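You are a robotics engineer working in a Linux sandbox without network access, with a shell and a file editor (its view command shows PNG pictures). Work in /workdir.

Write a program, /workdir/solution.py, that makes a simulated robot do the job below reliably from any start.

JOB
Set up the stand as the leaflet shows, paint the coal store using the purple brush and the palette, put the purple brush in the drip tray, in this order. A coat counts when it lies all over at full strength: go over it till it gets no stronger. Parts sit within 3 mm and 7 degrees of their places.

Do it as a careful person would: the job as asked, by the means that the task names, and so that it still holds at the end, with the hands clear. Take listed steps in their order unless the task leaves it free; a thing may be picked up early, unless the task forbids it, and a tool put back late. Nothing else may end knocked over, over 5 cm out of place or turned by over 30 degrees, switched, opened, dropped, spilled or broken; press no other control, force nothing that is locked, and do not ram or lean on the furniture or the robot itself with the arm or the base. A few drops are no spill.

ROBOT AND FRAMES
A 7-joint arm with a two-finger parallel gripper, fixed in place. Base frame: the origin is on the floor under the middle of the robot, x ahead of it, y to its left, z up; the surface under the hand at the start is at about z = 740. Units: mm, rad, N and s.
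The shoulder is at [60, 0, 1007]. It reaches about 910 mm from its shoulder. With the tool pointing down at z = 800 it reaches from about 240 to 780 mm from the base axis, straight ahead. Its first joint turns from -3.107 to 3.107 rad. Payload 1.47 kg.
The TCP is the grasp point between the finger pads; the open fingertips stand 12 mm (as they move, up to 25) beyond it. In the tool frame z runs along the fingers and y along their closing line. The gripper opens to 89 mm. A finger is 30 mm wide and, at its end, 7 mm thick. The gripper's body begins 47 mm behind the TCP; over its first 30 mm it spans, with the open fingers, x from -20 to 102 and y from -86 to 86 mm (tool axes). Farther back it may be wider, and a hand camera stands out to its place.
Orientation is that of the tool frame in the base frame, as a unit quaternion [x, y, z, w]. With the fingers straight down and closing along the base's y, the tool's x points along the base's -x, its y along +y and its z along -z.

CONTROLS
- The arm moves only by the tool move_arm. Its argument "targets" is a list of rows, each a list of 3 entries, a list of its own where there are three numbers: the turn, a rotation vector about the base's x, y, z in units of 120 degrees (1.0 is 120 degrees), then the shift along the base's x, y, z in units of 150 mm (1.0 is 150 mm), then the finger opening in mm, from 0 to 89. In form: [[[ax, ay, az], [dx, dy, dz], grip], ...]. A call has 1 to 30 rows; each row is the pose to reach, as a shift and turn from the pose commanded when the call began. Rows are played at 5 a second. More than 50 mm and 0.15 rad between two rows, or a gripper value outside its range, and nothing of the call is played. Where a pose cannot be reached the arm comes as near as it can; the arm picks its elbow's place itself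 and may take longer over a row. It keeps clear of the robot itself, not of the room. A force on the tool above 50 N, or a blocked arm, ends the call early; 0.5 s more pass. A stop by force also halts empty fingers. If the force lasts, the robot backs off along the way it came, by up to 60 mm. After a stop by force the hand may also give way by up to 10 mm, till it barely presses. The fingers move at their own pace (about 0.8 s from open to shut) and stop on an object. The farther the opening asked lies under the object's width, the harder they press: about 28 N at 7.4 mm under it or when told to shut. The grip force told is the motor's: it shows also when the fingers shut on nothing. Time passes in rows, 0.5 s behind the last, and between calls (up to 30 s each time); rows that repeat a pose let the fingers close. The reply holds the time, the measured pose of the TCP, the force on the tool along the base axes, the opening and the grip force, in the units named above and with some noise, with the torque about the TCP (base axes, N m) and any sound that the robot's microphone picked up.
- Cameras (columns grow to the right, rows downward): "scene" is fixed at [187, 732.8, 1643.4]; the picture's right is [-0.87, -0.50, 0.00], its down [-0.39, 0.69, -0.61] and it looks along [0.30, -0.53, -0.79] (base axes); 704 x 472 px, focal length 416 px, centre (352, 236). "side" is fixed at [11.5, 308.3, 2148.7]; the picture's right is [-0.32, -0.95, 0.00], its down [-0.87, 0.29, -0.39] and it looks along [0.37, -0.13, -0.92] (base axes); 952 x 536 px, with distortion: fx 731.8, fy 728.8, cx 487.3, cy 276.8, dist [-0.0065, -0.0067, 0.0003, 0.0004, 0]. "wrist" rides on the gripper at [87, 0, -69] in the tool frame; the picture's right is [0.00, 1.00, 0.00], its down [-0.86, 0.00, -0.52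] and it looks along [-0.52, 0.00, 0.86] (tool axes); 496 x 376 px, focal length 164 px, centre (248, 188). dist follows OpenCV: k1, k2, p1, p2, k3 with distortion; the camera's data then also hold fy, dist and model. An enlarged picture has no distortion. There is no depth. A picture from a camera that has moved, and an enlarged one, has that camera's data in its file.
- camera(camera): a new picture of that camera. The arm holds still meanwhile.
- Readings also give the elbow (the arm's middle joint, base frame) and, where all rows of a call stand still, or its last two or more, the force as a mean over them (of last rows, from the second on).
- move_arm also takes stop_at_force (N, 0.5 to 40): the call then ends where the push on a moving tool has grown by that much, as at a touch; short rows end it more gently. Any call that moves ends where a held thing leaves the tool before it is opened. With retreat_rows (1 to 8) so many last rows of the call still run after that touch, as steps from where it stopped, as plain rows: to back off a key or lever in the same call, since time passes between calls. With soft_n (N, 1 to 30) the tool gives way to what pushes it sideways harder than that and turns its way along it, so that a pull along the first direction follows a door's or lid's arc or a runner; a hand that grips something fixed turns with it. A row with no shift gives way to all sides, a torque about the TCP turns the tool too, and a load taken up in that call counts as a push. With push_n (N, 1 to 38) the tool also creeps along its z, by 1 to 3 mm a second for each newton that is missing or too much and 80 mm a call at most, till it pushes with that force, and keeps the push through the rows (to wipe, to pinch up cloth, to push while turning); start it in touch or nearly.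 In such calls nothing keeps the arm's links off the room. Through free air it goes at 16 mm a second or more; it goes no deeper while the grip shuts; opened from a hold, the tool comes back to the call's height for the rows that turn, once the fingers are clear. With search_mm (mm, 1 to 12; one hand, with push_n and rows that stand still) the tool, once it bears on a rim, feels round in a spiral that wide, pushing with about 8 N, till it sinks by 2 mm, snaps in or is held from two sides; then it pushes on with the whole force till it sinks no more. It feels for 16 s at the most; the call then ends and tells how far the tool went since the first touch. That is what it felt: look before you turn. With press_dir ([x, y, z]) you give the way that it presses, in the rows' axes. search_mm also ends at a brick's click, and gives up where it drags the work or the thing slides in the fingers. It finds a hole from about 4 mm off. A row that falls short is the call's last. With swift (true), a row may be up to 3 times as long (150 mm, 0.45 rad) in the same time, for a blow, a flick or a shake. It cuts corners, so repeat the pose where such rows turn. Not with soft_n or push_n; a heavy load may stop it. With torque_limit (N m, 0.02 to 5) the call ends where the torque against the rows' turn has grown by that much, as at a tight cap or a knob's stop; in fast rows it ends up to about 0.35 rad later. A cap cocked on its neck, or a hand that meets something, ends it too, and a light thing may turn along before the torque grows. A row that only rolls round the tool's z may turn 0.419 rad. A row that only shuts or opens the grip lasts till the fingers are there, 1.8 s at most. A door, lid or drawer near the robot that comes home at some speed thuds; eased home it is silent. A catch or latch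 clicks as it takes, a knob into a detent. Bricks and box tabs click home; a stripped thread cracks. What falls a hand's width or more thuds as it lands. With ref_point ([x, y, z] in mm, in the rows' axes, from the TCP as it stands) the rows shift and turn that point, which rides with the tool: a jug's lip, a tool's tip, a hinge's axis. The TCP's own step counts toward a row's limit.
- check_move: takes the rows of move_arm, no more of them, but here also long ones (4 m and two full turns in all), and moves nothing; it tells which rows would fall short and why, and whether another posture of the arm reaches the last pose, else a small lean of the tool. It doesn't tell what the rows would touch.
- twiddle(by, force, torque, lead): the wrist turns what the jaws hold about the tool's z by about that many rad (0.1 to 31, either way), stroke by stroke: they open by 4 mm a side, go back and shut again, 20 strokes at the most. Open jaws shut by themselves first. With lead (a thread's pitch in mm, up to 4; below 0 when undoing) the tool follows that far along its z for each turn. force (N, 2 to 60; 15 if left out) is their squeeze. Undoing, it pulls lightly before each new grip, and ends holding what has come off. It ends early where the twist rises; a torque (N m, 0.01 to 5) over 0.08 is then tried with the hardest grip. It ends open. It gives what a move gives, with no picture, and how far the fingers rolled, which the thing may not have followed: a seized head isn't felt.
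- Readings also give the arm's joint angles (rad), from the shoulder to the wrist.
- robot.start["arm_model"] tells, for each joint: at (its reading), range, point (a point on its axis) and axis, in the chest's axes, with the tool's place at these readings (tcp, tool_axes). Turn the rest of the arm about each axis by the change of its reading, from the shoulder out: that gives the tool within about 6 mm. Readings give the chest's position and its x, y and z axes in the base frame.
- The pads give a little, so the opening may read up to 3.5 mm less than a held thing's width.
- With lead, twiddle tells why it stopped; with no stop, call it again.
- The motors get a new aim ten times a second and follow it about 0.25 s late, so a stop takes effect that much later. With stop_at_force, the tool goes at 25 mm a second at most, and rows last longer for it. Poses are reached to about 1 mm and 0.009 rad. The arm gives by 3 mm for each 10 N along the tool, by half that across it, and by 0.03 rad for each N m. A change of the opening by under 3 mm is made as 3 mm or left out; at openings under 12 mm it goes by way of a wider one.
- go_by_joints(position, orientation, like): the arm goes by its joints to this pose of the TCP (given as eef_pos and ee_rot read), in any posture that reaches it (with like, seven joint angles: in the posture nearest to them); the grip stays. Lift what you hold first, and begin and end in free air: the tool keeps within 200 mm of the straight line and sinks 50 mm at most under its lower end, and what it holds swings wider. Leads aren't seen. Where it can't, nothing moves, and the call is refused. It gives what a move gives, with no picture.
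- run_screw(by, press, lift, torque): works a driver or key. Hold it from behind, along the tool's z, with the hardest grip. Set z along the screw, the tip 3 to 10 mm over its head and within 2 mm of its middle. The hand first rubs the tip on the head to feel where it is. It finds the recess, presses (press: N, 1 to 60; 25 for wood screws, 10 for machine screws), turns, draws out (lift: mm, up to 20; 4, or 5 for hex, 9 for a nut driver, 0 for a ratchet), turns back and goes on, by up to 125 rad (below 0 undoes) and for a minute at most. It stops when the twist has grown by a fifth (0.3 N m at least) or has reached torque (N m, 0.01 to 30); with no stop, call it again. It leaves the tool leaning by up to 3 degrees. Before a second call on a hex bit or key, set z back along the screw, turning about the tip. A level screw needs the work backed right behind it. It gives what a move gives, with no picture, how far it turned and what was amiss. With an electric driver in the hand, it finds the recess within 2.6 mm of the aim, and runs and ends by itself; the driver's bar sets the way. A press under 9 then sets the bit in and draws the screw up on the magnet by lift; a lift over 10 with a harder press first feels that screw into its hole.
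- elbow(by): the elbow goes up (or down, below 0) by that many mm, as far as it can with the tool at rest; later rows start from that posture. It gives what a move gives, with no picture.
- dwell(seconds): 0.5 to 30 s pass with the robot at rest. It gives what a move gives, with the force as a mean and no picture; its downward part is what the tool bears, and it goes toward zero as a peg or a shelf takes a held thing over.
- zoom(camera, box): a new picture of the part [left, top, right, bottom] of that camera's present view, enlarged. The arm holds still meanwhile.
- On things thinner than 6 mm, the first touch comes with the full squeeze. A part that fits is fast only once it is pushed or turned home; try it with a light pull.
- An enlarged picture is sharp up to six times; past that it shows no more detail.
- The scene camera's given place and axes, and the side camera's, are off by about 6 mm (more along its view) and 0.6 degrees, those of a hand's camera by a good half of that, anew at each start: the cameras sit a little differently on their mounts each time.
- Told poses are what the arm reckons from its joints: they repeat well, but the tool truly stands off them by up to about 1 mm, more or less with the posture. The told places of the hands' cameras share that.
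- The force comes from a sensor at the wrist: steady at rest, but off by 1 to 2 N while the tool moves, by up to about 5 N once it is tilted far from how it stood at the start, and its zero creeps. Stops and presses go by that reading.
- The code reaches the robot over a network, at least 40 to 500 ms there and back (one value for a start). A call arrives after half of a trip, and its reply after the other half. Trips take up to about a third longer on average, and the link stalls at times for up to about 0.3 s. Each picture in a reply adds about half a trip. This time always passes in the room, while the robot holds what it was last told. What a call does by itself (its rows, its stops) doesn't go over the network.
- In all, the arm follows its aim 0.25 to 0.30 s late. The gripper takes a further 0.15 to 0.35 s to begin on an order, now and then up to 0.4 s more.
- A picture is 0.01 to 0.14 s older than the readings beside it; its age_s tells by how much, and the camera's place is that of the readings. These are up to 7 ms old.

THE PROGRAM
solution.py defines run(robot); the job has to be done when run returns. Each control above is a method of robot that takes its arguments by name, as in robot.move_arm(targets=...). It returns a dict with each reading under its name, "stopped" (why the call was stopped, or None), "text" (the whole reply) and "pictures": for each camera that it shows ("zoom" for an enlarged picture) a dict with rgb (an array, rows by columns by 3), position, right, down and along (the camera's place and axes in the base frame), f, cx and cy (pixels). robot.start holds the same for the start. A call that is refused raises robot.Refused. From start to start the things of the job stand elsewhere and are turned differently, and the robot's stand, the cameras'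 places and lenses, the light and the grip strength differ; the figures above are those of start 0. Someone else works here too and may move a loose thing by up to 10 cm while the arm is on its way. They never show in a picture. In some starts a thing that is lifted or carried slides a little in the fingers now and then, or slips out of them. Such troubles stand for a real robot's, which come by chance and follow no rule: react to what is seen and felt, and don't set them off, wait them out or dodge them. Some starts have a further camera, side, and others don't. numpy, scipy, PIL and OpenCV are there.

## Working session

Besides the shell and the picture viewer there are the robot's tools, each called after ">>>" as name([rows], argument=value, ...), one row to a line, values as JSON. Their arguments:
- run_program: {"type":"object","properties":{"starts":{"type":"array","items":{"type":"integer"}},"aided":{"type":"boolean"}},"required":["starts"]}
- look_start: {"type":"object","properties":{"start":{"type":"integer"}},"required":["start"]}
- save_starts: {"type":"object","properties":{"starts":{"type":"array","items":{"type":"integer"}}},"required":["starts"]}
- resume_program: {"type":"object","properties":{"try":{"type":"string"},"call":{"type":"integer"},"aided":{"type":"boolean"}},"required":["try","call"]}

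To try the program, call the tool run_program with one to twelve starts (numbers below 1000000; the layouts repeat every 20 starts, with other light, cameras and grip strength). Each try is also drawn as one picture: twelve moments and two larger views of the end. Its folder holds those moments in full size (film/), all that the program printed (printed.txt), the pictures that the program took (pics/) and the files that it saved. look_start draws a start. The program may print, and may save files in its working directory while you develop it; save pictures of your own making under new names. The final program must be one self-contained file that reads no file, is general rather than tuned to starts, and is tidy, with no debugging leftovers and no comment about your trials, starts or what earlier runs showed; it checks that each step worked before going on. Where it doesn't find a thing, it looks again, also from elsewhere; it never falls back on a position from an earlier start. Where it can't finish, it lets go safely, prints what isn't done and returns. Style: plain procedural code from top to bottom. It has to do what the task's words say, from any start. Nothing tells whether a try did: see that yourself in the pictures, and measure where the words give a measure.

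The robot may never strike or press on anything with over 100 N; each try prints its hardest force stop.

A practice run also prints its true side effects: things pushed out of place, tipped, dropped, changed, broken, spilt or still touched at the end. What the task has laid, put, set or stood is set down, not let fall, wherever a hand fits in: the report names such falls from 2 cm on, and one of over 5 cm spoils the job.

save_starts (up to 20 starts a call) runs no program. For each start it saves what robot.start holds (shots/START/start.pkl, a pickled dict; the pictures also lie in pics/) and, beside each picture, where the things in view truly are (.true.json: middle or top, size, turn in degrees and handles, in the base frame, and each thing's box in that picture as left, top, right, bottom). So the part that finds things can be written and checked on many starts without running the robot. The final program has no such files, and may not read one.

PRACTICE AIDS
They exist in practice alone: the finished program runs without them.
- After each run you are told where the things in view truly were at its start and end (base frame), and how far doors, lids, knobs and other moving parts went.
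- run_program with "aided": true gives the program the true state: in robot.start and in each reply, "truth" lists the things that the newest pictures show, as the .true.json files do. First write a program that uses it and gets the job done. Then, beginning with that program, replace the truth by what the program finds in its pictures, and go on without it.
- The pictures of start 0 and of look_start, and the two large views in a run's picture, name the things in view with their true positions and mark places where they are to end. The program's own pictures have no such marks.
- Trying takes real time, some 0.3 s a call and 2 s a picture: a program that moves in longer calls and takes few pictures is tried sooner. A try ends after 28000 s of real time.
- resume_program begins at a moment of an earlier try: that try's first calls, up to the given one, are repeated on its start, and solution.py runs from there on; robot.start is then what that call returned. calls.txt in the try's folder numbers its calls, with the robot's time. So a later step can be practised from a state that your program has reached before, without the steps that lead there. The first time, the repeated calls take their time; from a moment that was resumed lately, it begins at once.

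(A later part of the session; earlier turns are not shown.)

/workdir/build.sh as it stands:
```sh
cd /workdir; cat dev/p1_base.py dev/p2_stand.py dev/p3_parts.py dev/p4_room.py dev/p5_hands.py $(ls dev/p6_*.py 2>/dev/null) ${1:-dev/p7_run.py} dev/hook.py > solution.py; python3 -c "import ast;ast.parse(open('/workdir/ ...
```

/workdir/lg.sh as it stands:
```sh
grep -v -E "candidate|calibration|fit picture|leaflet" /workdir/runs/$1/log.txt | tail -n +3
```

>>> run_program(starts=[1,2,3,4,5,6], aided=true)

```text
start 1: the program crashed; ended at 103 s after 63 calls; force stops 0; side effects: ps paint0 is still touched; picture: runs/033_start1/film.png
truly, at the start (base frame, mm): stubby brown paint pot middle [650.0, 268.0, 775.0], turned -124.0 degrees; stubby red paint pot middle [284.0, 281.0, 775.0], turned 112.0 degrees; stubby cream paint pot middle [319.0, 144.0, 775.0], turned -90.0 degrees; stubby grey paint pot middle [384.0, 419.0, 775.0], turned -91.0 degrees; thimble cup middle [647.0, -29.0, 753.0], turned -117.0 degrees; thimble cup middle [761.0, 19.0, 753.0], turned -8.0 degrees; brush washing beaker middle [365.0, 330.0, 764.0], turned 171.0 degrees; dabbing sponge middle [243.0, 229.0, 755.0], turned -38.0 degrees; wooden painting handle middle [645.0, 51.0, 768.0], turned 129.0 degrees; model cradle middle [838.0, 165.0, 747.0], turned 163.0 degrees; coal store middle [700.0, -71.0, 774.0], turned -141.0 degrees; palette middle [728.0, 88.0, 749.0], turned 170.0 degrees; red round brush middle [361.0, 180.0, 756.0], turned 46.0 degrees; red round brush middle [390.0, 209.0, 756.0], turned 46.0 degrees; purple brush middle [536.0, 64.0, 756.0], turned 46.0 degrees; drip tray top [506.0, 8.0, 744.0], turned -43.0 degrees
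truly, at the end (base frame, mm): stubby brown paint pot middle [521.0, 316.0, 832.0], turned -34.0 degrees; stubby red paint pot middle [284.0, 281.0, 775.0], turned 112.0 degrees; stubby cream paint pot middle [319.0, 144.0, 775.0], turned -90.0 degrees; stubby grey paint pot middle [384.0, 419.0, 775.0], turned -91.0 degrees; thimble cup middle [647.0, -29.0, 753.0], turned -117.0 degrees; thimble cup middle [761.0, 19.0, 753.0], turned -8.0 degrees; brush washing beaker middle [365.0, 330.0, 764.0], turned 171.0 degrees; dabbing sponge middle [243.0, 229.0, 755.0], turned -38.0 degrees; wooden painting handle middle [645.0, 51.0, 768.0], turned 129.0 degrees; model cradle middle [838.0, 165.0, 747.0], turned 163.0 degrees; coal store middle [700.0, -71.0, 774.0], turned -141.0 degrees; palette middle [728.0, 88.0, 749.0], turned 170.0 degrees; red round brush middle [361.0, 180.0, 756.0], turned 46.0 degrees; red round brush middle [390.0, 209.0, 756.0], turned 46.0 degrees; purple brush middle [536.0, 64.0, 756.0], turned 46.0 degrees; drip tray top [506.0, 8.0, 744.0], turned -43.0 degrees
Traceback (most recent call last):
  File "solution.py", line 1473, in run
    work()
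    ~~~~^^
  File "solution.py", line 1456, in work
    next_step()
    ~~~~~~~~~^^
  File "solution.py", line 1444, in next_step
    return put_in_place(next_part(left))
  File "solution.py", line 1435, in put_in_place
    seat(item, way.place)
    ~~~~^^^^^^^^^^^^^^^^^
  File "solution.py", line 1177, in seat
    check_hold()
    ~~~~~~~~~~^^
  File "solution.py", line 1092, in check_hold
    pic = photo(np.vstack([corners, corners - [0, 0, 20]]), 6)
  File "solution.py", line 271, in photo
    return zoom(*(uv.min(0) + uv.max(0)) / 2, times)
  File "solution.py", line 262, in zoom
    return picture(S.robot.zoom(camera="wrist", box=[u - w, v - h, u + w, v + h])["pictures"]["zoom"], S.mount)
                   ~~~~~~~~~~~~^^^^^^^^^^^^^^^^^^^^^^^^^^^^^^^^^^^^^^^^^^^^^^^^^^
  File "solution.py", line 1520, in g
    if "centre" in t and (S.held is None or norm(np.subtract(t["centre"], r["eef_pos"])) > 90) and hasattr(S, "stand"):
                                                                          ~^^^^^^^^^^^
KeyError: 'eef_pos'

start 2: the program crashed; ended at 114 s after 63 calls; force stops 0; side effects: ps paint0 is still touched; picture: runs/033_start2/film.png
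truly, at the start (base frame, mm): stubby brown paint pot middle [81.0, 481.0, 775.0], turned 65.0 degrees; stubby red paint pot middle [46.0, 420.0, 775.0], turned -116.0 degrees; stubby cream paint pot middle [207.0, 517.0, 775.0], turned 138.0 degrees; stubby grey paint pot middle [356.0, 568.0, 775.0], turned 35.0 degrees; thimble cup middle [463.0, 82.0, 753.0], turned -43.0 degrees; thimble cup middle [488.0, -12.0, 753.0], turned -146.0 degrees; brush washing beaker middle [159.0, 442.0, 764.0], turned 148.0 degrees; dabbing sponge middle [306.0, 647.0, 755.0], turned 4.0 degrees; wooden painting handle middle [507.0, 162.0, 768.0], turned -33.0 degrees; model cradle middle [630.0, 193.0, 747.0], turned 38.0 degrees; coal store middle [752.0, 287.0, 774.0], turned -127.0 degrees; palette middle [539.0, 93.0, 749.0], turned -63.0 degrees; red round brush middle [219.0, 321.0, 756.0], turned 46.0 degrees; red round brush middle [249.0, 351.0, 756.0], turned 46.0 degrees; purple brush middle [395.0, 205.0, 756.0], turned 46.0 degrees; drip tray top [340.0, 173.0, 744.0], turned -40.0 degrees
truly, at the end (base frame, mm): stubby brown paint pot middle [380.0, 458.0, 832.0], turned 49.0 degrees; stubby red paint pot middle [46.0, 420.0, 775.0], turned -116.0 degrees; stubby cream paint pot middle [207.0, 517.0, 775.0], turned 138.0 degrees; stubby grey paint pot middle [356.0, 568.0, 775.0], turned 35.0 degrees; thimble cup middle [463.0, 82.0, 753.0], turned -43.0 degrees; thimble cup middle [488.0, -12.0, 753.0], turned -146.0 degrees; brush washing beaker middle [159.0, 442.0, 764.0], turned 148.0 degrees; dabbing sponge middle [306.0, 647.0, 755.0], turned 4.0 degrees; wooden painting handle middle [507.0, 162.0, 768.0], turned -33.0 degrees; model cradle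 middle [630.0, 193.0, 747.0], turned 38.0 degrees; coal store middle [752.0, 287.0, 774.0], turned -127.0 degrees; palette middle [539.0, 93.0, 749.0], turned -63.0 degrees; red round brush middle [219.0, 321.0, 756.0], turned 46.0 degrees; red round brush middle [249.0, 351.0, 756.0], turned 46.0 degrees; purple brush middle [395.0, 205.0, 756.0], turned 46.0 degrees; drip tray top [340.0, 173.0, 744.0], turned -40.0 degrees
Traceback (most recent call last):
  File "solution.py", line 1473, in run
    work()
    ~~~~^^
  File "solution.py", line 1456, in work
    next_step()
    ~~~~~~~~~^^
  File "solution.py", line 1444, in next_step
    return put_in_place(next_part(left))
  File "solution.py", line 1435, in put_in_place
    seat(item, way.place)
    ~~~~^^^^^^^^^^^^^^^^^
  File "solution.py", line 1177, in seat
    check_hold()
    ~~~~~~~~~~^^
  File "solution.py", line 1092, in check_hold
    pic = photo(np.vstack([corners, corners - [0, 0, 20]]), 6)
  File "solution.py", line 271, in photo
    return zoom(*(uv.min(0) + uv.max(0)) / 2, times)
  File "solution.py", line 262, in zoom
    return picture(S.robot.zoom(camera="wrist", box=[u - w, v - h, u + w, v + h])["pictures"]["zoom"], S.mount)
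                   ~~~~~~~~~~~~^^^^^^^^^^^^^^^^^^^^^^^^^^^^^^^^^^^^^^^^^^^^^^^^^^
  File "solution.py", line 1520, in g
    if "centre" in t and (S.held is None or norm(np.subtract(t["centre"], r["eef_pos"])) > 90) and hasattr(S, "stand"):
                                                                          ~^^^^^^^^^^^
KeyError: 'eef_pos'

start 3: the program crashed; ended at 102 s after 63 calls; force stops 0; side effects: ps paint0 is still touched; picture: runs/033_start3/film.png
truly, at the start (base frame, mm): stubby brown paint pot middle [168.0, 593.0, 775.0], turned -88.0 degrees; stubby red paint pot middle [277.0, 342.0, 775.0], turned 70.0 degrees; stubby cream paint pot middle [233.0, 538.0, 775.0], turned 135.0 degrees; stubby grey paint pot middle [150.0, 490.0, 775.0], turned 137.0 degrees; thimble cup middle [531.0, 148.0, 753.0], turned -62.0 degrees; thimble cup middle [650.0, 326.0, 753.0], turned 27.0 degrees; brush washing beaker middle [334.0, 624.0, 764.0], turned -27.0 degrees; dabbing sponge middle [379.0, 702.0, 755.0], turned 177.0 degrees; wooden painting handle middle [643.0, 171.0, 768.0], turned 139.0 degrees; model cradle middle [586.0, 257.0, 747.0], turned -152.0 degrees; coal store middle [710.0, 247.0, 774.0], turned -25.0 degrees; palette middle [573.0, 100.0, 749.0], turned -69.0 degrees; red round brush middle [290.0, 392.0, 756.0], turned 46.0 degrees; red round brush middle [320.0, 422.0, 756.0], turned 46.0 degrees; purple brush middle [465.0, 276.0, 756.0], turned 46.0 degrees; drip tray top [413.0, 239.0, 744.0], turned -45.0 degrees
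truly, at the end (base frame, mm): stubby brown paint pot middle [451.0, 529.0, 831.0], turned -103.0 degrees; stubby red paint pot middle [277.0, 342.0, 775.0], turned 70.0 degrees; stubby cream paint pot middle [233.0, 538.0, 775.0], turned 135.0 degrees; stubby grey paint pot middle [150.0, 490.0, 775.0], turned 137.0 degrees; thimble cup middle [531.0, 148.0, 753.0], turned -62.0 degrees; thimble cup middle [650.0, 326.0, 753.0], turned 27.0 degrees; brush washing beaker middle [334.0, 624.0, 764.0], turned -27.0 degrees; dabbing sponge middle [379.0, 702.0, 755.0], turned 177.0 degrees; wooden painting handle middle [643.0, 171.0, 768.0], turned 139.0 degrees; model cradle middle [586.0, 257.0, 747.0], turned -152.0 degrees; coal store middle [710.0, 247.0, 774.0], turned -25.0 degrees; palette middle [573.0, 100.0, 749.0], turned -69.0 degrees; red round brush middle [290.0, 392.0, 756.0], turned 46.0 degrees; red round brush middle [320.0, 422.0, 756.0], turned 46.0 degrees; purple brush middle [465.0, 276.0, 756.0], turned 46.0 degrees; drip tray top [413.0, 239.0, 744.0], turned -45.0 degrees
Traceback (most recent call last):
  File "solution.py", line 1473, in run
    work()
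    ~~~~^^
  File "solution.py", line 1456, in work
    next_step()
    ~~~~~~~~~^^
  File "solution.py", line 1444, in next_step
    return put_in_place(next_part(left))
  File "solution.py", line 1435, in put_in_place
    seat(item, way.place)
    ~~~~^^^^^^^^^^^^^^^^^
  File "solution.py", line 1177, in seat
    check_hold()
    ~~~~~~~~~~^^
  File "solution.py", line 1092, in check_hold
    pic = photo(np.vstack([corners, corners - [0, 0, 20]]), 6)
  File "solution.py", line 271, in photo
    return zoom(*(uv.min(0) + uv.max(0)) / 2, times)
  File "solution.py", line 262, in zoom
    return picture(S.robot.zoom(camera="wrist", box=[u - w, v - h, u + w, v + h])["pictures"]["zoom"], S.mount)
                   ~~~~~~~~~~~~^^^^^^^^^^^^^^^^^^^^^^^^^^^^^^^^^^^^^^^^^^^^^^^^^^
  File "solution.py", line 1520, in g
    if "centre" in t and (S.held is None or norm(np.subtract(t["centre"], r["eef_pos"])) > 90) and hasattr(S, "stand"):
                                                                          ~^^^^^^^^^^^
KeyError: 'eef_pos'

start 4: the program crashed; ended at 121 s after 65 calls; force stops 0; side effects: ps paint0 is still touched; picture: runs/033_start4/film.png
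truly, at the start (base frame, mm): stubby brown paint pot middle [471.0, 637.0, 775.0], turned -86.0 degrees; stubby red paint pot middle [193.0, 477.0, 775.0], turned 67.0 degrees; stubby cream paint pot middle [350.0, 581.0, 775.0], turned -139.0 degrees; stubby grey paint pot middle [223.0, 414.0, 775.0], turned 114.0 degrees; thimble cup middle [574.0, 134.0, 753.0], turned 20.0 degrees; thimble cup middle [559.0, 17.0, 753.0], turned 162.0 degrees; brush washing beaker middle [317.0, 500.0, 764.0], turned -38.0 degrees; dabbing sponge middle [130.0, 511.0, 755.0], turned -46.0 degrees; wooden painting handle middle [742.0, 213.0, 768.0], turned 22.0 degrees; model cradle middle [696.0, 132.0, 747.0], turned 139.0 degrees; coal store middle [650.0, 236.0, 774.0], turned -76.0 degrees; palette middle [621.0, 53.0, 749.0], turned -45.0 degrees; red round brush middle [290.0, 321.0, 756.0], turned 46.0 degrees; red round brush middle [320.0, 351.0, 756.0], turned 46.0 degrees; purple brush middle [465.0, 205.0, 756.0], turned 46.0 degrees; drip tray top [464.0, 119.0, 744.0], turned -52.0 degrees
truly, at the end (base frame, mm): stubby brown paint pot middle [450.0, 458.0, 832.0], turned -160.0 degrees; stubby red paint pot middle [193.0, 477.0, 775.0], turned 67.0 degrees; stubby cream paint pot middle [350.0, 581.0, 775.0], turned -139.0 degrees; stubby grey paint pot middle [223.0, 414.0, 775.0], turned 114.0 degrees; thimble cup middle [574.0, 134.0, 753.0], turned 20.0 degrees; thimble cup middle [559.0, 17.0, 753.0], turned 162.0 degrees; brush washing beaker middle [317.0, 500.0, 764.0], turned -38.0 degrees; dabbing sponge middle [130.0, 511.0, 755.0], turned -46.0 degrees; wooden painting handle middle [742.0, 213.0, 768.0], turned 22.0 degrees; model cradle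 middle [696.0, 132.0, 747.0], turned 139.0 degrees; coal store middle [650.0, 236.0, 774.0], turned -76.0 degrees; palette middle [621.0, 53.0, 749.0], turned -45.0 degrees; red round brush middle [290.0, 321.0, 756.0], turned 46.0 degrees; red round brush middle [320.0, 351.0, 756.0], turned 46.0 degrees; purple brush middle [465.0, 205.0, 756.0], turned 46.0 degrees; drip tray top [464.0, 119.0, 744.0], turned -52.0 degrees
Traceback (most recent call last):
  File "solution.py", line 1473, in run
    work()
    ~~~~^^
  File "solution.py", line 1456, in work
    next_step()
    ~~~~~~~~~^^
  File "solution.py", line 1444, in next_step
    return put_in_place(next_part(left))
  File "solution.py", line 1435, in put_in_place
    seat(item, way.place)
    ~~~~^^^^^^^^^^^^^^^^^
  File "solution.py", line 1177, in seat
    check_hold()
    ~~~~~~~~~~^^
  File "solution.py", line 1092, in check_hold
    pic = photo(np.vstack([corners, corners - [0, 0, 20]]), 6)
  File "solution.py", line 271, in photo
    return zoom(*(uv.min(0) + uv.max(0)) / 2, times)
  File "solution.py", line 262, in zoom
    return picture(S.robot.zoom(camera="wrist", box=[u - w, v - h, u + w, v + h])["pictures"]["zoom"], S.mount)
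                   ~~~~~~~~~~~~^^^^^^^^^^^^^^^^^^^^^^^^^^^^^^^^^^^^^^^^^^^^^^^^^^
  File "solution.py", line 1520, in g
    if "centre" in t and (S.held is None or norm(np.subtract(t["centre"], r["eef_pos"])) > 90) and hasattr(S, "stand"):
                                                                          ~^^^^^^^^^^^
KeyError: 'eef_pos'

start 5: the program crashed; ended at 98 s after 63 calls; force stops 0; side effects: ps paint0 is still touched; picture: runs/033_start5/film.png
truly, at the start (base frame, mm): stubby brown paint pot middle [359.0, 264.0, 775.0], turned -32.0 degrees; stubby red paint pot middle [605.0, 473.0, 775.0], turned 86.0 degrees; stubby cream paint pot middle [418.0, 550.0, 775.0], turned -34.0 degrees; stubby grey paint pot middle [319.0, 379.0, 775.0], turned -21.0 degrees; thimble cup middle [665.0, 107.0, 753.0], turned -17.0 degrees; thimble cup middle [887.0, 69.0, 753.0], turned 114.0 degrees; brush washing beaker middle [334.0, 473.0, 764.0], turned -27.0 degrees; dabbing sponge middle [401.0, 432.0, 755.0], turned 157.0 degrees; wooden painting handle middle [635.0, 407.0, 768.0], turned 13.0 degrees; model cradle middle [723.0, 168.0, 747.0], turned -121.0 degrees; coal store middle [633.0, -8.0, 774.0], turned -134.0 degrees; palette middle [748.0, 41.0, 749.0], turned -156.0 degrees; red round brush middle [396.0, 286.0, 756.0], turned 46.0 degrees; red round brush middle [426.0, 315.0, 756.0], turned 46.0 degrees; purple brush middle [571.0, 170.0, 756.0], turned 46.0 degrees; drip tray top [542.0, 111.0, 744.0], turned -49.0 degrees
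truly, at the end (base frame, mm): stubby brown paint pot middle [557.0, 422.0, 831.0], turned -92.0 degrees; stubby red paint pot middle [605.0, 473.0, 775.0], turned 86.0 degrees; stubby cream paint pot middle [418.0, 550.0, 775.0], turned -34.0 degrees; stubby grey paint pot middle [319.0, 379.0, 775.0], turned -21.0 degrees; thimble cup middle [665.0, 107.0, 753.0], turned -17.0 degrees; thimble cup middle [887.0, 69.0, 753.0], turned 114.0 degrees; brush washing beaker middle [334.0, 473.0, 764.0], turned -27.0 degrees; dabbing sponge middle [401.0, 432.0, 755.0], turned 157.0 degrees; wooden painting handle middle [635.0, 407.0, 768.0], turned 13.0 degrees; model cradle middle [723.0, 168.0, 747.0], turned -121.0 degrees; coal store middle [633.0, -8.0, 774.0], turned -134.0 degrees; palette middle [748.0, 41.0, 749.0], turned -156.0 degrees; red round brush middle [396.0, 286.0, 756.0], turned 46.0 degrees; red round brush middle [426.0, 315.0, 756.0], turned 46.0 degrees; purple brush middle [571.0, 170.0, 756.0], turned 46.0 degrees; drip tray top [542.0, 111.0, 744.0], turned -49.0 degrees
Traceback (most recent call last):
  File "solution.py", line 1473, in run
    work()
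    ~~~~^^
  File "solution.py", line 1456, in work
    next_step()
    ~~~~~~~~~^^
  File "solution.py", line 1444, in next_step
    return put_in_place(next_part(left))
  File "solution.py", line 1435, in put_in_place
    seat(item, way.place)
    ~~~~^^^^^^^^^^^^^^^^^
  File "solution.py", line 1177, in seat
    check_hold()
    ~~~~~~~~~~^^
  File "solution.py", line 1092, in check_hold
    pic = photo(np.vstack([corners, corners - [0, 0, 20]]), 6)
  File "solution.py", line 271, in photo
    return zoom(*(uv.min(0) + uv.max(0)) / 2, times)
  File "solution.py", line 262, in zoom
    return picture(S.robot.zoom(camera="wrist", box=[u - w, v - h, u + w, v + h])["pictures"]["zoom"], S.mount)
                   ~~~~~~~~~~~~^^^^^^^^^^^^^^^^^^^^^^^^^^^^^^^^^^^^^^^^^^^^^^^^^^
  File "solution.py", line 1520, in g
    if "centre" in t and (S.held is None or norm(np.subtract(t["centre"], r["eef_pos"])) > 90) and hasattr(S, "stand"):
                                                                          ~^^^^^^^^^^^
KeyError: 'eef_pos'

start 6: the program crashed; ended at 109 s after 63 calls; force stops 0; side effects: ps paint0 is still touched; picture: runs/033_start6/film.png
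truly, at the start (base frame, mm): stubby brown paint pot middle [195.0, 406.0, 775.0], turned -95.0 degrees; stubby red paint pot middle [596.0, 333.0, 775.0], turned 61.0 degrees; stubby cream paint pot middle [117.0, 407.0, 775.0], turned -135.0 degrees; stubby grey paint pot middle [451.0, 536.0, 775.0], turned 16.0 degrees; thimble cup middle [280.0, 198.0, 753.0], turned 80.0 degrees; thimble cup middle [606.0, 131.0, 753.0], turned 73.0 degrees; brush washing beaker middle [271.0, 454.0, 764.0], turned 136.0 degrees; dabbing sponge middle [397.0, 504.0, 755.0], turned -171.0 degrees; wooden painting handle middle [520.0, 7.0, 768.0], turned -70.0 degrees; model cradle middle [712.0, 112.0, 747.0], turned 46.0 degrees; coal store middle [675.0, 224.0, 774.0], turned -28.0 degrees; palette middle [584.0, -30.0, 749.0], turned 81.0 degrees; red round brush middle [290.0, 250.0, 756.0], turned 46.0 degrees; red round brush middle [320.0, 280.0, 756.0], turned 46.0 degrees; purple brush middle [465.0, 134.0, 756.0], turned 46.0 degrees; drip tray top [414.0, 102.0, 744.0], turned -45.0 degrees
truly, at the end (base frame, mm): stubby brown paint pot middle [452.0, 387.0, 832.0], turned -96.0 degrees; stubby red paint pot middle [596.0, 333.0, 775.0], turned 61.0 degrees; stubby cream paint pot middle [117.0, 407.0, 775.0], turned -135.0 degrees; stubby grey paint pot middle [451.0, 536.0, 775.0], turned 16.0 degrees; thimble cup middle [280.0, 198.0, 753.0], turned 80.0 degrees; thimble cup middle [606.0, 131.0, 753.0], turned 73.0 degrees; brush washing beaker middle [271.0, 454.0, 764.0], turned 136.0 degrees; dabbing sponge middle [397.0, 504.0, 755.0], turned -171.0 degrees; wooden painting handle middle [520.0, 7.0, 768.0], turned -70.0 degrees; model cradle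 middle [712.0, 112.0, 747.0], turned 46.0 degrees; coal store middle [675.0, 224.0, 774.0], turned -28.0 degrees; palette middle [584.0, -30.0, 749.0], turned 81.0 degrees; red round brush middle [290.0, 250.0, 756.0], turned 46.0 degrees; red round brush middle [320.0, 280.0, 756.0], turned 46.0 degrees; purple brush middle [465.0, 134.0, 756.0], turned 46.0 degrees; drip tray top [414.0, 102.0, 744.0], turned -45.0 degrees
Traceback (most recent call last):
  File "solution.py", line 1473, in run
    work()
    ~~~~^^
  File "solution.py", line 1456, in work
    next_step()
    ~~~~~~~~~^^
  File "solution.py", line 1444, in next_step
    return put_in_place(next_part(left))
  File "solution.py", line 1435, in put_in_place
    seat(item, way.place)
    ~~~~^^^^^^^^^^^^^^^^^
  File "solution.py", line 1177, in seat
    check_hold()
    ~~~~~~~~~~^^
  File "solution.py", line 1092, in check_hold
    pic = photo(np.vstack([corners, corners - [0, 0, 20]]), 6)
  File "solution.py", line 271, in photo
    return zoom(*(uv.min(0) + uv.max(0)) / 2, times)
  File "solution.py", line 262, in zoom
    return picture(S.robot.zoom(camera="wrist", box=[u - w, v - h, u + w, v + h])["pictures"]["zoom"], S.mount)
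                   ~~~~~~~~~~~~^^^^^^^^^^^^^^^^^^^^^^^^^^^^^^^^^^^^^^^^^^^^^^^^^^
  File "solution.py", line 1520, in g
    if "centre" in t and (S.held is None or norm(np.subtract(t["centre"], r["eef_pos"])) > 90) and hasattr(S, "stand"):
                                                                          ~^^^^^^^^^^^
KeyError: 'eef_pos'
```

```bash
cd /workdir/dev; sed -i 's/r\["eef_pos"\]/r.get("eef_pos", S.tool[:3, 3])/g' hook.py; cd ..; sh build.sh; python3 -m pyflakes solution.py 2>&1 | head
```

```text
python3.13: No module named pyflakes
```

>>> run_program(starts=[1], aided=true)

```text
start 1: the program ran to its end; ended at 1186 s after 621 calls; force stops 0; side effects: none; picture: runs/034_start1/film.png
truly, at the start (base frame, mm): stubby brown paint pot middle [650.0, 268.0, 775.0], turned -124.0 degrees; stubby red paint pot middle [284.0, 281.0, 775.0], turned 112.0 degrees; stubby cream paint pot middle [319.0, 144.0, 775.0], turned -90.0 degrees; stubby grey paint pot middle [384.0, 419.0, 775.0], turned -91.0 degrees; thimble cup middle [647.0, -29.0, 753.0], turned -117.0 degrees; thimble cup middle [761.0, 19.0, 753.0], turned -8.0 degrees; brush washing beaker middle [365.0, 330.0, 764.0], turned 171.0 degrees; dabbing sponge middle [243.0, 229.0, 755.0], turned -38.0 degrees; wooden painting handle middle [645.0, 51.0, 768.0], turned 129.0 degrees; model cradle middle [838.0, 165.0, 747.0], turned 163.0 degrees; coal store middle [700.0, -71.0, 774.0], turned -141.0 degrees; palette middle [728.0, 88.0, 749.0], turned 170.0 degrees; red round brush middle [361.0, 180.0, 756.0], turned 46.0 degrees; red round brush middle [390.0, 209.0, 756.0], turned 46.0 degrees; purple brush middle [536.0, 64.0, 756.0], turned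 46.0 degrees; drip tray top [506.0, 8.0, 744.0], turned -43.0 degrees
truly, at the end (base frame, mm): stubby brown paint pot middle [521.0, 315.0, 783.0], turned -34.0 degrees; stubby red paint pot middle [563.0, 274.0, 783.0], turned 67.0 degrees; stubby cream paint pot middle [606.0, 231.0, 783.0], turned -105.0 degrees; stubby grey paint pot middle [648.0, 189.0, 783.0], turned -148.0 degrees; thimble cup middle [421.0, 266.0, 767.0], turned -57.0 degrees; thimble cup middle [453.0, 299.0, 767.0], turned 97.0 degrees; brush washing beaker middle [483.0, 238.0, 776.0], turned -160.0 degrees; dabbing sponge middle [490.0, 347.0, 769.0], turned -45.0 degrees; wooden painting handle middle [518.0, 186.0, 773.0], turned 133.0 degrees; model cradle middle [519.0, 186.0, 800.0], turned 133.0 degrees; coal store middle [519.0, 187.0, 837.0], turned -47.0 degrees; palette middle [571.0, 151.0, 765.0], turned 135.0 degrees; red round brush middle [647.0, 131.0, 819.0], turned 73.0 degrees; red round brush middle [607.0, 91.0, 819.0], turned 101.0 degrees; purple brush middle [506.0, 7.0, 749.0], turned -135.0 degrees; drip tray top [505.0, 7.0, 744.0], turned -43.0 degrees
Stopped, as there is no way to hold the purple brush. Not done: lay the purple brush in the tray.
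```

```bash
cd /workdir; sh lg.sh 034_start1 | grep -v travel | tail -60 | cut -c1-200; grep -E "TROUBLE| AT |gone" runs/034_start1/log.txt | cut -c1-160; cat /tmp/f_*.txt | grep -c ok;  cat /tmp/f_*.txt | grep -v " ok " | cut -c1-200
```

```text
[934.6] bristles [-1.16  0.75 -0.33]
[939.4] hold 0.86 [0.84 0.84 0.61 0.56 0.4  0.58 0.57] [-0.09  0.02  0.1 ] [-0.    0.15 -0.01] 9.6
[954.6] store 0.61 [0.21 0.05 0.48] [ 0.05 -0.09 -1.79]
[956.0]       TRUTH coal store [ -0.75 -43.26  96.95] yaw -2.03 tilt 0 foot [803.0, 871.0]
[956.0] coat 0.42 0.37 gain 0.48 
 [[0.4  0.4  0.48 0.37 0.43]
 [0.44 0.41 0.44 0.38 0.41]
 [0.46 0.46 0.47 0.43 0.42]
 [0.38 0.42 0.42 0.42 0.41]
 [0.38 0.4  0.42 0.39 0.39]]
[956.0] easiest [1.6  1.69 1.69 1.78]
[963.0] hold 0.6 [0.8  0.73 0.5  0.44 0.5  0.48 0.59] [ 1.47 -0.1   2.37] [0.02 2.4  0.07] 9.6
[967.6] dip stopped in row 10: t [ 0.72  1.22 20.2 ] [-0.2, -0.1, -0.2]
[968.6] bristles [-1.23  0.69 -0.36]
[973.1] hold 0.86 [0.85 0.81 0.59 0.65 0.58 0.54 0.62] [-0.01  0.23  0.03] [ 0.    0.01 -0.21] 9.6
[983.9] easiest [1.61 1.69 1.7  4.28]
[988.2] hold 0.73 [0.74 0.73 0.54 0.39 0.52 0.58 0.61] [-0.05 -0.1   0.01] [-0.01  0.03  0.11] 9.6
[993.0] dip stopped in row 10: t [ 0.73  0.2  20.5 ] [-0.4, -0.1, 0.3]
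[994.0] bristles [-1.2   0.77 -0.36]
[998.3] hold 0.85 [0.86 0.86 0.59 0.46 0.48 0.58 0.52] [1.19 0.08 0.6 ] [ 0.    0.25 -0.07] 9.6
[1009.0] easiest [1.61 1.69 1.7  4.28]
[1013.5] hold 0.75 [0.77 0.64 0.48 0.45 0.52 0.52 0.44] [ 0.09 -0.11  0.13] [0.   0.12 0.09] 9.6
[1018.2] dip stopped in row 10: t [ 0.57  0.43 19.79] [-0.1, -0.3, 0.1]
[1019.2] bristles [-1.32  0.79 -0.42]
[1023.7] hold 0.86 [0.86 0.79 0.69 0.66 0.64 0.55 0.62] [-0.07  0.15  0.01] [ 0.01  0.07 -0.14] 9.6
[1034.4] easiest [1.61 1.69 1.7  4.28]
[1038.9] hold 0.74 [0.75 0.75 0.51 0.43 0.51 0.61 0.62] [-0.05 -0.12  0.05] [-0.01  0.04  0.15] 9.6
[1043.9] dip stopped in row 12: t [-0.19  0.17 19.73] [-0.1, -0.1, 0.5]
[1045.0] bristles [-1.27  0.78 -0.34]
[1049.7] hold 0.85 [0.85 0.83 0.64 0.66 0.68 0.54 0.55] [-0.03  0.11 -0.  ] [ 0.02  0.04 -0.14] 9.6
[1064.8] store 0.59 [ 0.48 -0.15  0.16] [ 0.04 -0.04 -0.19]
[1066.2]       TRUTH coal store [ -0.04 -42.55  96.95] yaw -2.03 tilt 0 foot [803.0, 871.0]
[1066.2] coat 0.44 0.38 gain 0.06 
 [[0.44 0.45 0.45 0.41 0.44]
 [0.44 0.41 0.44 0.38 0.41]
 [0.47 0.47 0.48 0.45 0.44]
 [0.41 0.42 0.41 0.41 0.42]
 [0.44 0.41 0.44 0.43 0.4 ]]
[1066.2] CHECKPOINT 542 0
[1066.2] easiest [2.44 1.69]
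[1074.9] hold 0.86 [0.88 0.79 0.68 0.48 0.51 0.63 0.56] [-0.01 -0.34  0.09] [-0.01  0.09  0.31] 9.6
[1074.9] confirm drip tray 0.87 [ 0.24  0.19 -0.34] [0.   0.   0.07]
[1074.9] easiest [2.43 1.7 ]
[1077.3] hold 0.87 [0.87 0.78 0.71 0.7  0.63 0.55 0.51] [0.02 0.02 0.09] [ 0.01  0.06 -0.06] 9.6
[1080.9]       AT purple brush [ 117.98 -179.08    8.95] tilt 90 hand [ 137.78 -177.95   31.55]
[1084.3] confirm purple brush 0.0 [0. 0. 0.] [ 0.  0. -0.]
[1084.3] TROUBLE the purple brush is not where it was
[1094.3] CHECKPOINT 557 1
[1118.2] TROUBLE there is no way to hold the purple brush
[1157.2] CHECKPOINT 600 2
[1157.2] TROUBLE there is no way to hold the purple brush
[1163.9] CHECKPOINT 605 3
[1163.9] TROUBLE there is no way to hold the purple brush
[1170.6] CHECKPOINT 610 4
[1170.6] TROUBLE there is no way to hold the purple brush
[1177.4] CHECKPOINT 615 5
[1177.4] TROUBLE there is no way to hold the purple brush
[1184.3] CHECKPOINT 620 6
[1184.3] TROUBLE there is no way to hold the purple brush
[1184.3] GAVE UP there is no way to hold the purple brush
[111.5]       AT stubby brown paint pot [-89.1   49.41  42.95] tilt 0 hand [-89.73  49.77  49.35]
[146.7]       AT stubby red paint pot [-30.41  50.09  42.95] tilt 0 hand [-29.63  50.16  50.05]
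[181.9]       AT stubby cream paint pot [30.4  50.07 42.95] tilt 0 hand [30.62 49.57 50.95]
[200.8]       AT stubby grey paint pot [-260.23   15.55   34.95] tilt 0 hand [-260.79   25.59  131.45]
[203.7] TROUBLE the grey pot slipped out of the fingers
[299.6]       AT stubby grey paint pot [89.8  50.04 42.95] tilt 0 hand [90.16 49.68 49.05]
[334.0]       AT dabbing sponge [-133.64   50.14   28.95] tilt 0 hand [-133.79   49.72   50.55]
[380.4]       AT thimble cup [-125.89   -9.97   26.95] tilt 0 hand [-126.32   -9.26   49.35]
[388.6]       AT coal store [278.55 -51.16  33.95] tilt 0 hand [ 242.89 -105.03  103.85]
[416.5]       AT thimble cup [-125.21  -55.93   26.95] tilt 0 hand [-126.06  -55.93   48.15]
[447.2]       AT palette [ 62.19 -31.27  24.95] tilt 0 hand [ 62.47 -31.83  45.95]
[477.9]       AT brush washing beaker [-61.56 -31.92  35.95] tilt 0 hand [-61.98 -32.77  48.65]
[512.4]       AT wooden painting handle [ -0.04 -43.97  32.95] tilt 0 hand [ -0.18 -43.54  47.65]
[547.7] TROUBLE the cradle is not seen in the fingers
[594.5] gone? coal store
[658.2]       AT model cradle [-259.51   40.3     6.95] tilt 0 hand [-248.98   34.     27.15]
[690.7]       AT model cradle [ -0.04 -43.97  59.95] tilt 0 hand [  0.66 -44.11  72.35]
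[726.7]       AT coal store [ -0.04 -43.97  96.95] tilt 0 hand [  0.31 -43.61 108.05]
[773.4]       AT red round brush [130.79   7.59  78.95] tilt 0 hand [134.96 -10.58  75.65]
[815.8]       AT red round brush [130.06 -48.27  78.95] tilt 0 hand [144.62 -62.42  78.45]
[1080.9]       AT purple brush [ 117.98 -179.08    8.95] tilt 90 hand [ 137.78 -177.95   31.55]
[1084.3] TROUBLE the purple brush is not where it was
[1118.2] TROUBLE there is no way to hold the purple brush
[1157.2] TROUBLE there is no way to hold the purple brush
[1163.9] TROUBLE there is no way to hold the purple brush
[1170.6] TROUBLE there is no way to hold the purple brush
[1177.4] TROUBLE there is no way to hold the purple brush
[1184.3] TROUBLE there is no way to hold the purple brush
43
13 brown pot BAD 0.44 46 wrong 46 rank [] [451. -57.  16.] err 434.2 tilt 83 90 33
13 grey pot NOT FOUND [-206. -116.   16.] 90 rank [] [] 34
13 thimble cup BAD 0.62 39 wrong 39 rank [2] [481. -65.  13.] err 1.4 tilt 180 5 30
13 cradle BAD 0.53 111 wrong 111 rank [0, 2] [ 30. 133.   6.] err 1.8 tilt 0 180 154
16 sponge BAD 0.88 94 wrong 94 rank [1, 2, 3] [   3. -112.   13.] err 0.7 tilt 97 82 38
16 cradle BAD 0.97 125 wrong 125 rank [2, 3] [95. 40. 29.] err 1.0 tilt 180 0 46
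6 grey pot BAD 0.51 90 wrong 90 rank [7] [  86. -170.   26.] err 164.5 tilt 0 79 41
6 palette BAD 0.63 90 wrong 90 rank [1] [ 60. -35.  30.] err 0.8 tilt 180 0 48
```

```bash
cd /workdir; grep -v candidate runs/034_start1/log.txt | awk -F'[][]' '$2>515 && $2<700' | cut -c1-210; ls runs/034_start1/fit06*.jpg runs/034_start1/fit05*.jpg| head -30; ls runs/034_start1/fit*.jpg | tail -3
```

```text
[515.8] seated 0.81 [-0.28  0.45  0.08] [-0.08 -0.05  0.62] or 0.81 [-0.26  0.47  0.14] [-0.07 -0.03  0.72]
[515.8]    fit picture 52
[517.2]       TRUTH wooden painting handle [ -0.04 -43.97  32.95] yaw -179.03 tilt 0 foot [745.0, 802.0]
[517.2] CHECKPOINT 289 0
[517.2] plan cradle 13.87 tilt 45.0 at [ -2.7  -11.76  28.5 ] width 54 place [-260.   20.    0.] 80.0
[530.2] travel 27 rows, height 107.5 joints [-0.27  1.16  0.66  1.    0.18  0.72 -1.29] planned [ 0.02  1.08  0.07  0.95  0.84  0.87 -1.54]
[530.2]    fit picture 53
[530.2] confirm cradle 0.94 [-0.02 -0.4  -0.  ] [0.   0.   0.01]
[533.6]    fit picture 54
[533.6] confirm cradle 0.95 [-0.    0.12 -0.17] [0.   0.   0.02]
[537.2] gripped 55.1 22.6 [0.1, 0.2, 0.8]
[547.7] travel 34 rows, height 163.9 joints [-0.39  0.77  1.1   2.25  0.3   0.4  -1.74] planned [ 0.62  0.39  0.03  2.15  1.19  0.82 -2.3 ]
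[547.7] hold 0.21 [0.3  0.37 0.31 0.27 0.27 0.26 0.25] [-3.35 -0.31  6.  ] [-0.31  1.15  1.64] 55.1
[547.7]    fit picture 55
[547.7] TROUBLE the cradle is not seen in the fingers
[558.2] travel 33 rows, height 168.9 joints [-0.26  1.24  0.66  0.99  0.18  0.68 -1.33] planned [ 0.02  1.15  0.08  0.93  0.86  0.82 -1.59]
[570.3] CHECKPOINT 308 1
[594.5] gone? coal store
[594.5] plan cradle 20.08 tilt 56.0 at [ 0.    0.   27.14] width 54 place [  0. -44.  53.] 0.0
[594.5] plan cradle 8.96 tilt 45.0 at [  0.  -12.   28.5] width 54 place [-260.   40.    0.] 60.0
[630.2] travel 11 rows, height 336.8 joints [-0.22  1.16  0.57  0.96  0.27  0.75 -1.33] planned [ 0.02  1.09  0.07  0.92  0.83  0.88 -1.53]
[630.2]    fit picture 56
[630.2] confirm cradle 0.94 [-0.02 -0.08 -0.06] [ 0.  0. -0.]
[633.6]    fit picture 57
[633.6] confirm cradle 0.93 [ 0.17 -0.17 -0.14] [0.   0.   0.05]
[637.5] gripped 54.1 21.7 [-0.3, 0.2, -0.1]
[649.3] travel 35 rows, height 178.2 joints [-0.28  0.7   1.06  2.25  0.59  0.27 -1.82] planned [ 0.67  0.39  0.04  2.17  1.34  0.7  -2.26]
[649.3] hold 0.96 [0.94 0.91 0.63 0.49 0.42 0.44 0.37] [ 0.03 -0.19  0.22] [0.04 0.04 0.05] 54.1
[649.3]    fit picture 58
[655.6]   pressed 2.7 [-0.5, -0.4, 2.5] [-0.47, -0.35, 2.03] None
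[658.2]   pressed 0.0 [-0.4, -0.1, 2.4] [-0.49, -0.29, 2.48] None
[658.2]       AT model cradle [-259.51   40.3     6.95] tilt 0 hand [-248.98   34.     27.15]
[662.0]    fit picture 59
[662.0] confirm cradle 0.98 [ 0.79 -0.46 -0.05] [ 0.    0.   -0.25]
[662.0] plan cradle 2.0 tilt 0.0 at [ 0.    0.   20.99] width 68 place [  0. -44.  53.] 0.0
[668.4] travel 15 rows, height 71.7 joints [ 1.17  0.42 -0.28  1.91  0.16  0.84  0.54] planned [ 0.91  0.4  -0.    1.91 -0.    0.83  0.65]
[668.4]    fit picture 60
[668.4] confirm cradle 0.98 [-0.    0.22  0.17] [0.   0.   0.04]
[671.8]    fit picture 61
[671.8] confirm cradle 0.97 [-0.28 -0.01 -0.42] [ 0.    0.   -0.02]
[675.5] gripped 68.0 24.1 [0.2, 0.2, 0.2]
[682.3] travel 22 rows, height 110.8 joints [ 0.96  0.26 -0.6   2.1   0.21  0.83  1.01] planned [0.38 0.22 0.   2.1  0.01 0.82 1.16]
[682.3] hold 0.88 [0.91 0.89 0.57 0.29 0.26 0.19 0.19] [-0.13 -0.23  0.1 ] [ 0.01 -0.14 -0.08] 68.0
[682.3]    fit picture 62
[682.3] base here 0.83 [ 0.36 -0.05  0.02] [-0.   -0.   -0.52]
[685.5]   free [-0.1, 0.0, -0.6] None
[688.1]   pressed 11.9 [-1.5, -0.6, 3.6] [-0.34, 0.03, 0.09] None
[690.7]   pressed 0.0 [-0.7, -0.3, 2.4] [-0.87, -0.33, 2.56] None
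[690.7] seating [0. 0. 0.] [ 0.05  0.23 -0.67] [0.09 0.12 0.01]
[690.7]       AT model cradle [ -0.04 -43.97  59.95] tilt 0 hand [  0.66 -44.11  72.35]
[694.2] seated 0.98 [-0.02 -0.02 -0.49] [-0.03  0.18 -0.46] or 0.98 [-0.05 -0.02 -0.53] [-0.04  0.22 -0.45]
[694.2]    fit picture 63
[695.7]       TRUTH model cradle [ -0.04 -43.97  59.95] yaw 179.97 tilt 0 foot [793.0, 807.0]
[695.7] CHECKPOINT 380 0
runs/034_start1/fit050_handle.jpg
runs/034_start1/fit051_stand.jpg
runs/034_start1/fit052_handle.jpg
runs/034_start1/fit053_cradle.jpg
runs/034_start1/fit054_cradle.jpg
runs/034_start1/fit055_cradle.jpg
runs/034_start1/fit056_cradle.jpg
runs/034_start1/fit057_cradle.jpg
runs/034_start1/fit058_cradle.jpg
runs/034_start1/fit059_cradle.jpg
runs/034_start1/fit060_cradle.jpg
runs/034_start1/fit061_cradle.jpg
runs/034_start1/fit062_cradle.jpg
runs/034_start1/fit063_cradle.jpg
runs/034_start1/fit064_coal_store.jpg
runs/034_start1/fit065_coal_store.jpg
runs/034_start1/fit066_coal_store.jpg
runs/034_start1/fit067_coal_store.jpg
runs/034_start1/fit068_coal_store.jpg
runs/034_start1/fit069_red_brush.jpg
runs/034_start1/fit102_drip_tray.jpg
runs/034_start1/fit103_purple_brush.jpg
runs/034_start1/fit104_purple_brush.jpg
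```

```bash
cd /workdir; cat mont.py; R=runs/034_start1; python3 mont.py $R/fit054_cradle.jpg $R/fit055_cradle.jpg $R/fit058_cradle.jpg $R/fit104_purple_brush.jpg
```

```text
import sys,cv2,numpy as np
def mont(files,out,cols=2,w=None,labels=True):
    ims=[cv2.imread(f) if isinstance(f,str) else f for f in files]
    W=w or max(i.shape[1] for i in ims)
    ims=[cv2.resize(i,(W,int(i.shape[0]*W/i.shape[1])),interpolation=cv2.INTER_AREA if W<i.shape[1] else cv2.INTER_CUBIC) for i in ims]
    H=max(i.shape[0] for i in ims)
    ims=[cv2.copyMakeBorder(i,0,H-i.shape[0],0,0,0) for i in ims]
    if labels:
        for f,i in zip(files,ims):
            if isinstance(f,str): cv2.putText(i,f.split('/')[-1][:-4],(4,14),0,0.5,(0,255,0),1)
    while len(ims)%cols: ims.append(ims[0]*0)
    cv2.imwrite(out,np.vstack([np.hstack(ims[i:i+cols]) for i in range(0,len(ims),cols)]))
if __name__=='__main__':
    mont(sys.argv[4:],sys.argv[1],int(sys.argv[2]),int(sys.argv[3]) or None)Traceback (most recent call last):
  File "/workdir/mont.py", line 14, in <module>
    mont(sys.argv[4:],sys.argv[1],int(sys.argv[2]),int(sys.argv[3]) or None)
                                  ~~~^^^^^^^^^^^^^
ValueError: invalid literal for int() with base 10: 'runs/034_start1/fit055_cradle.jpg'
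```

```bash
cd /workdir; R=runs/034_start1; python3 mont.py tmp_m.png 2 496 $R/fit054_cradle.jpg $R/fit055_cradle.jpg $R/fit058_cradle.jpg $R/fit104_purple_brush.jpg
```

```text
(no output)
```

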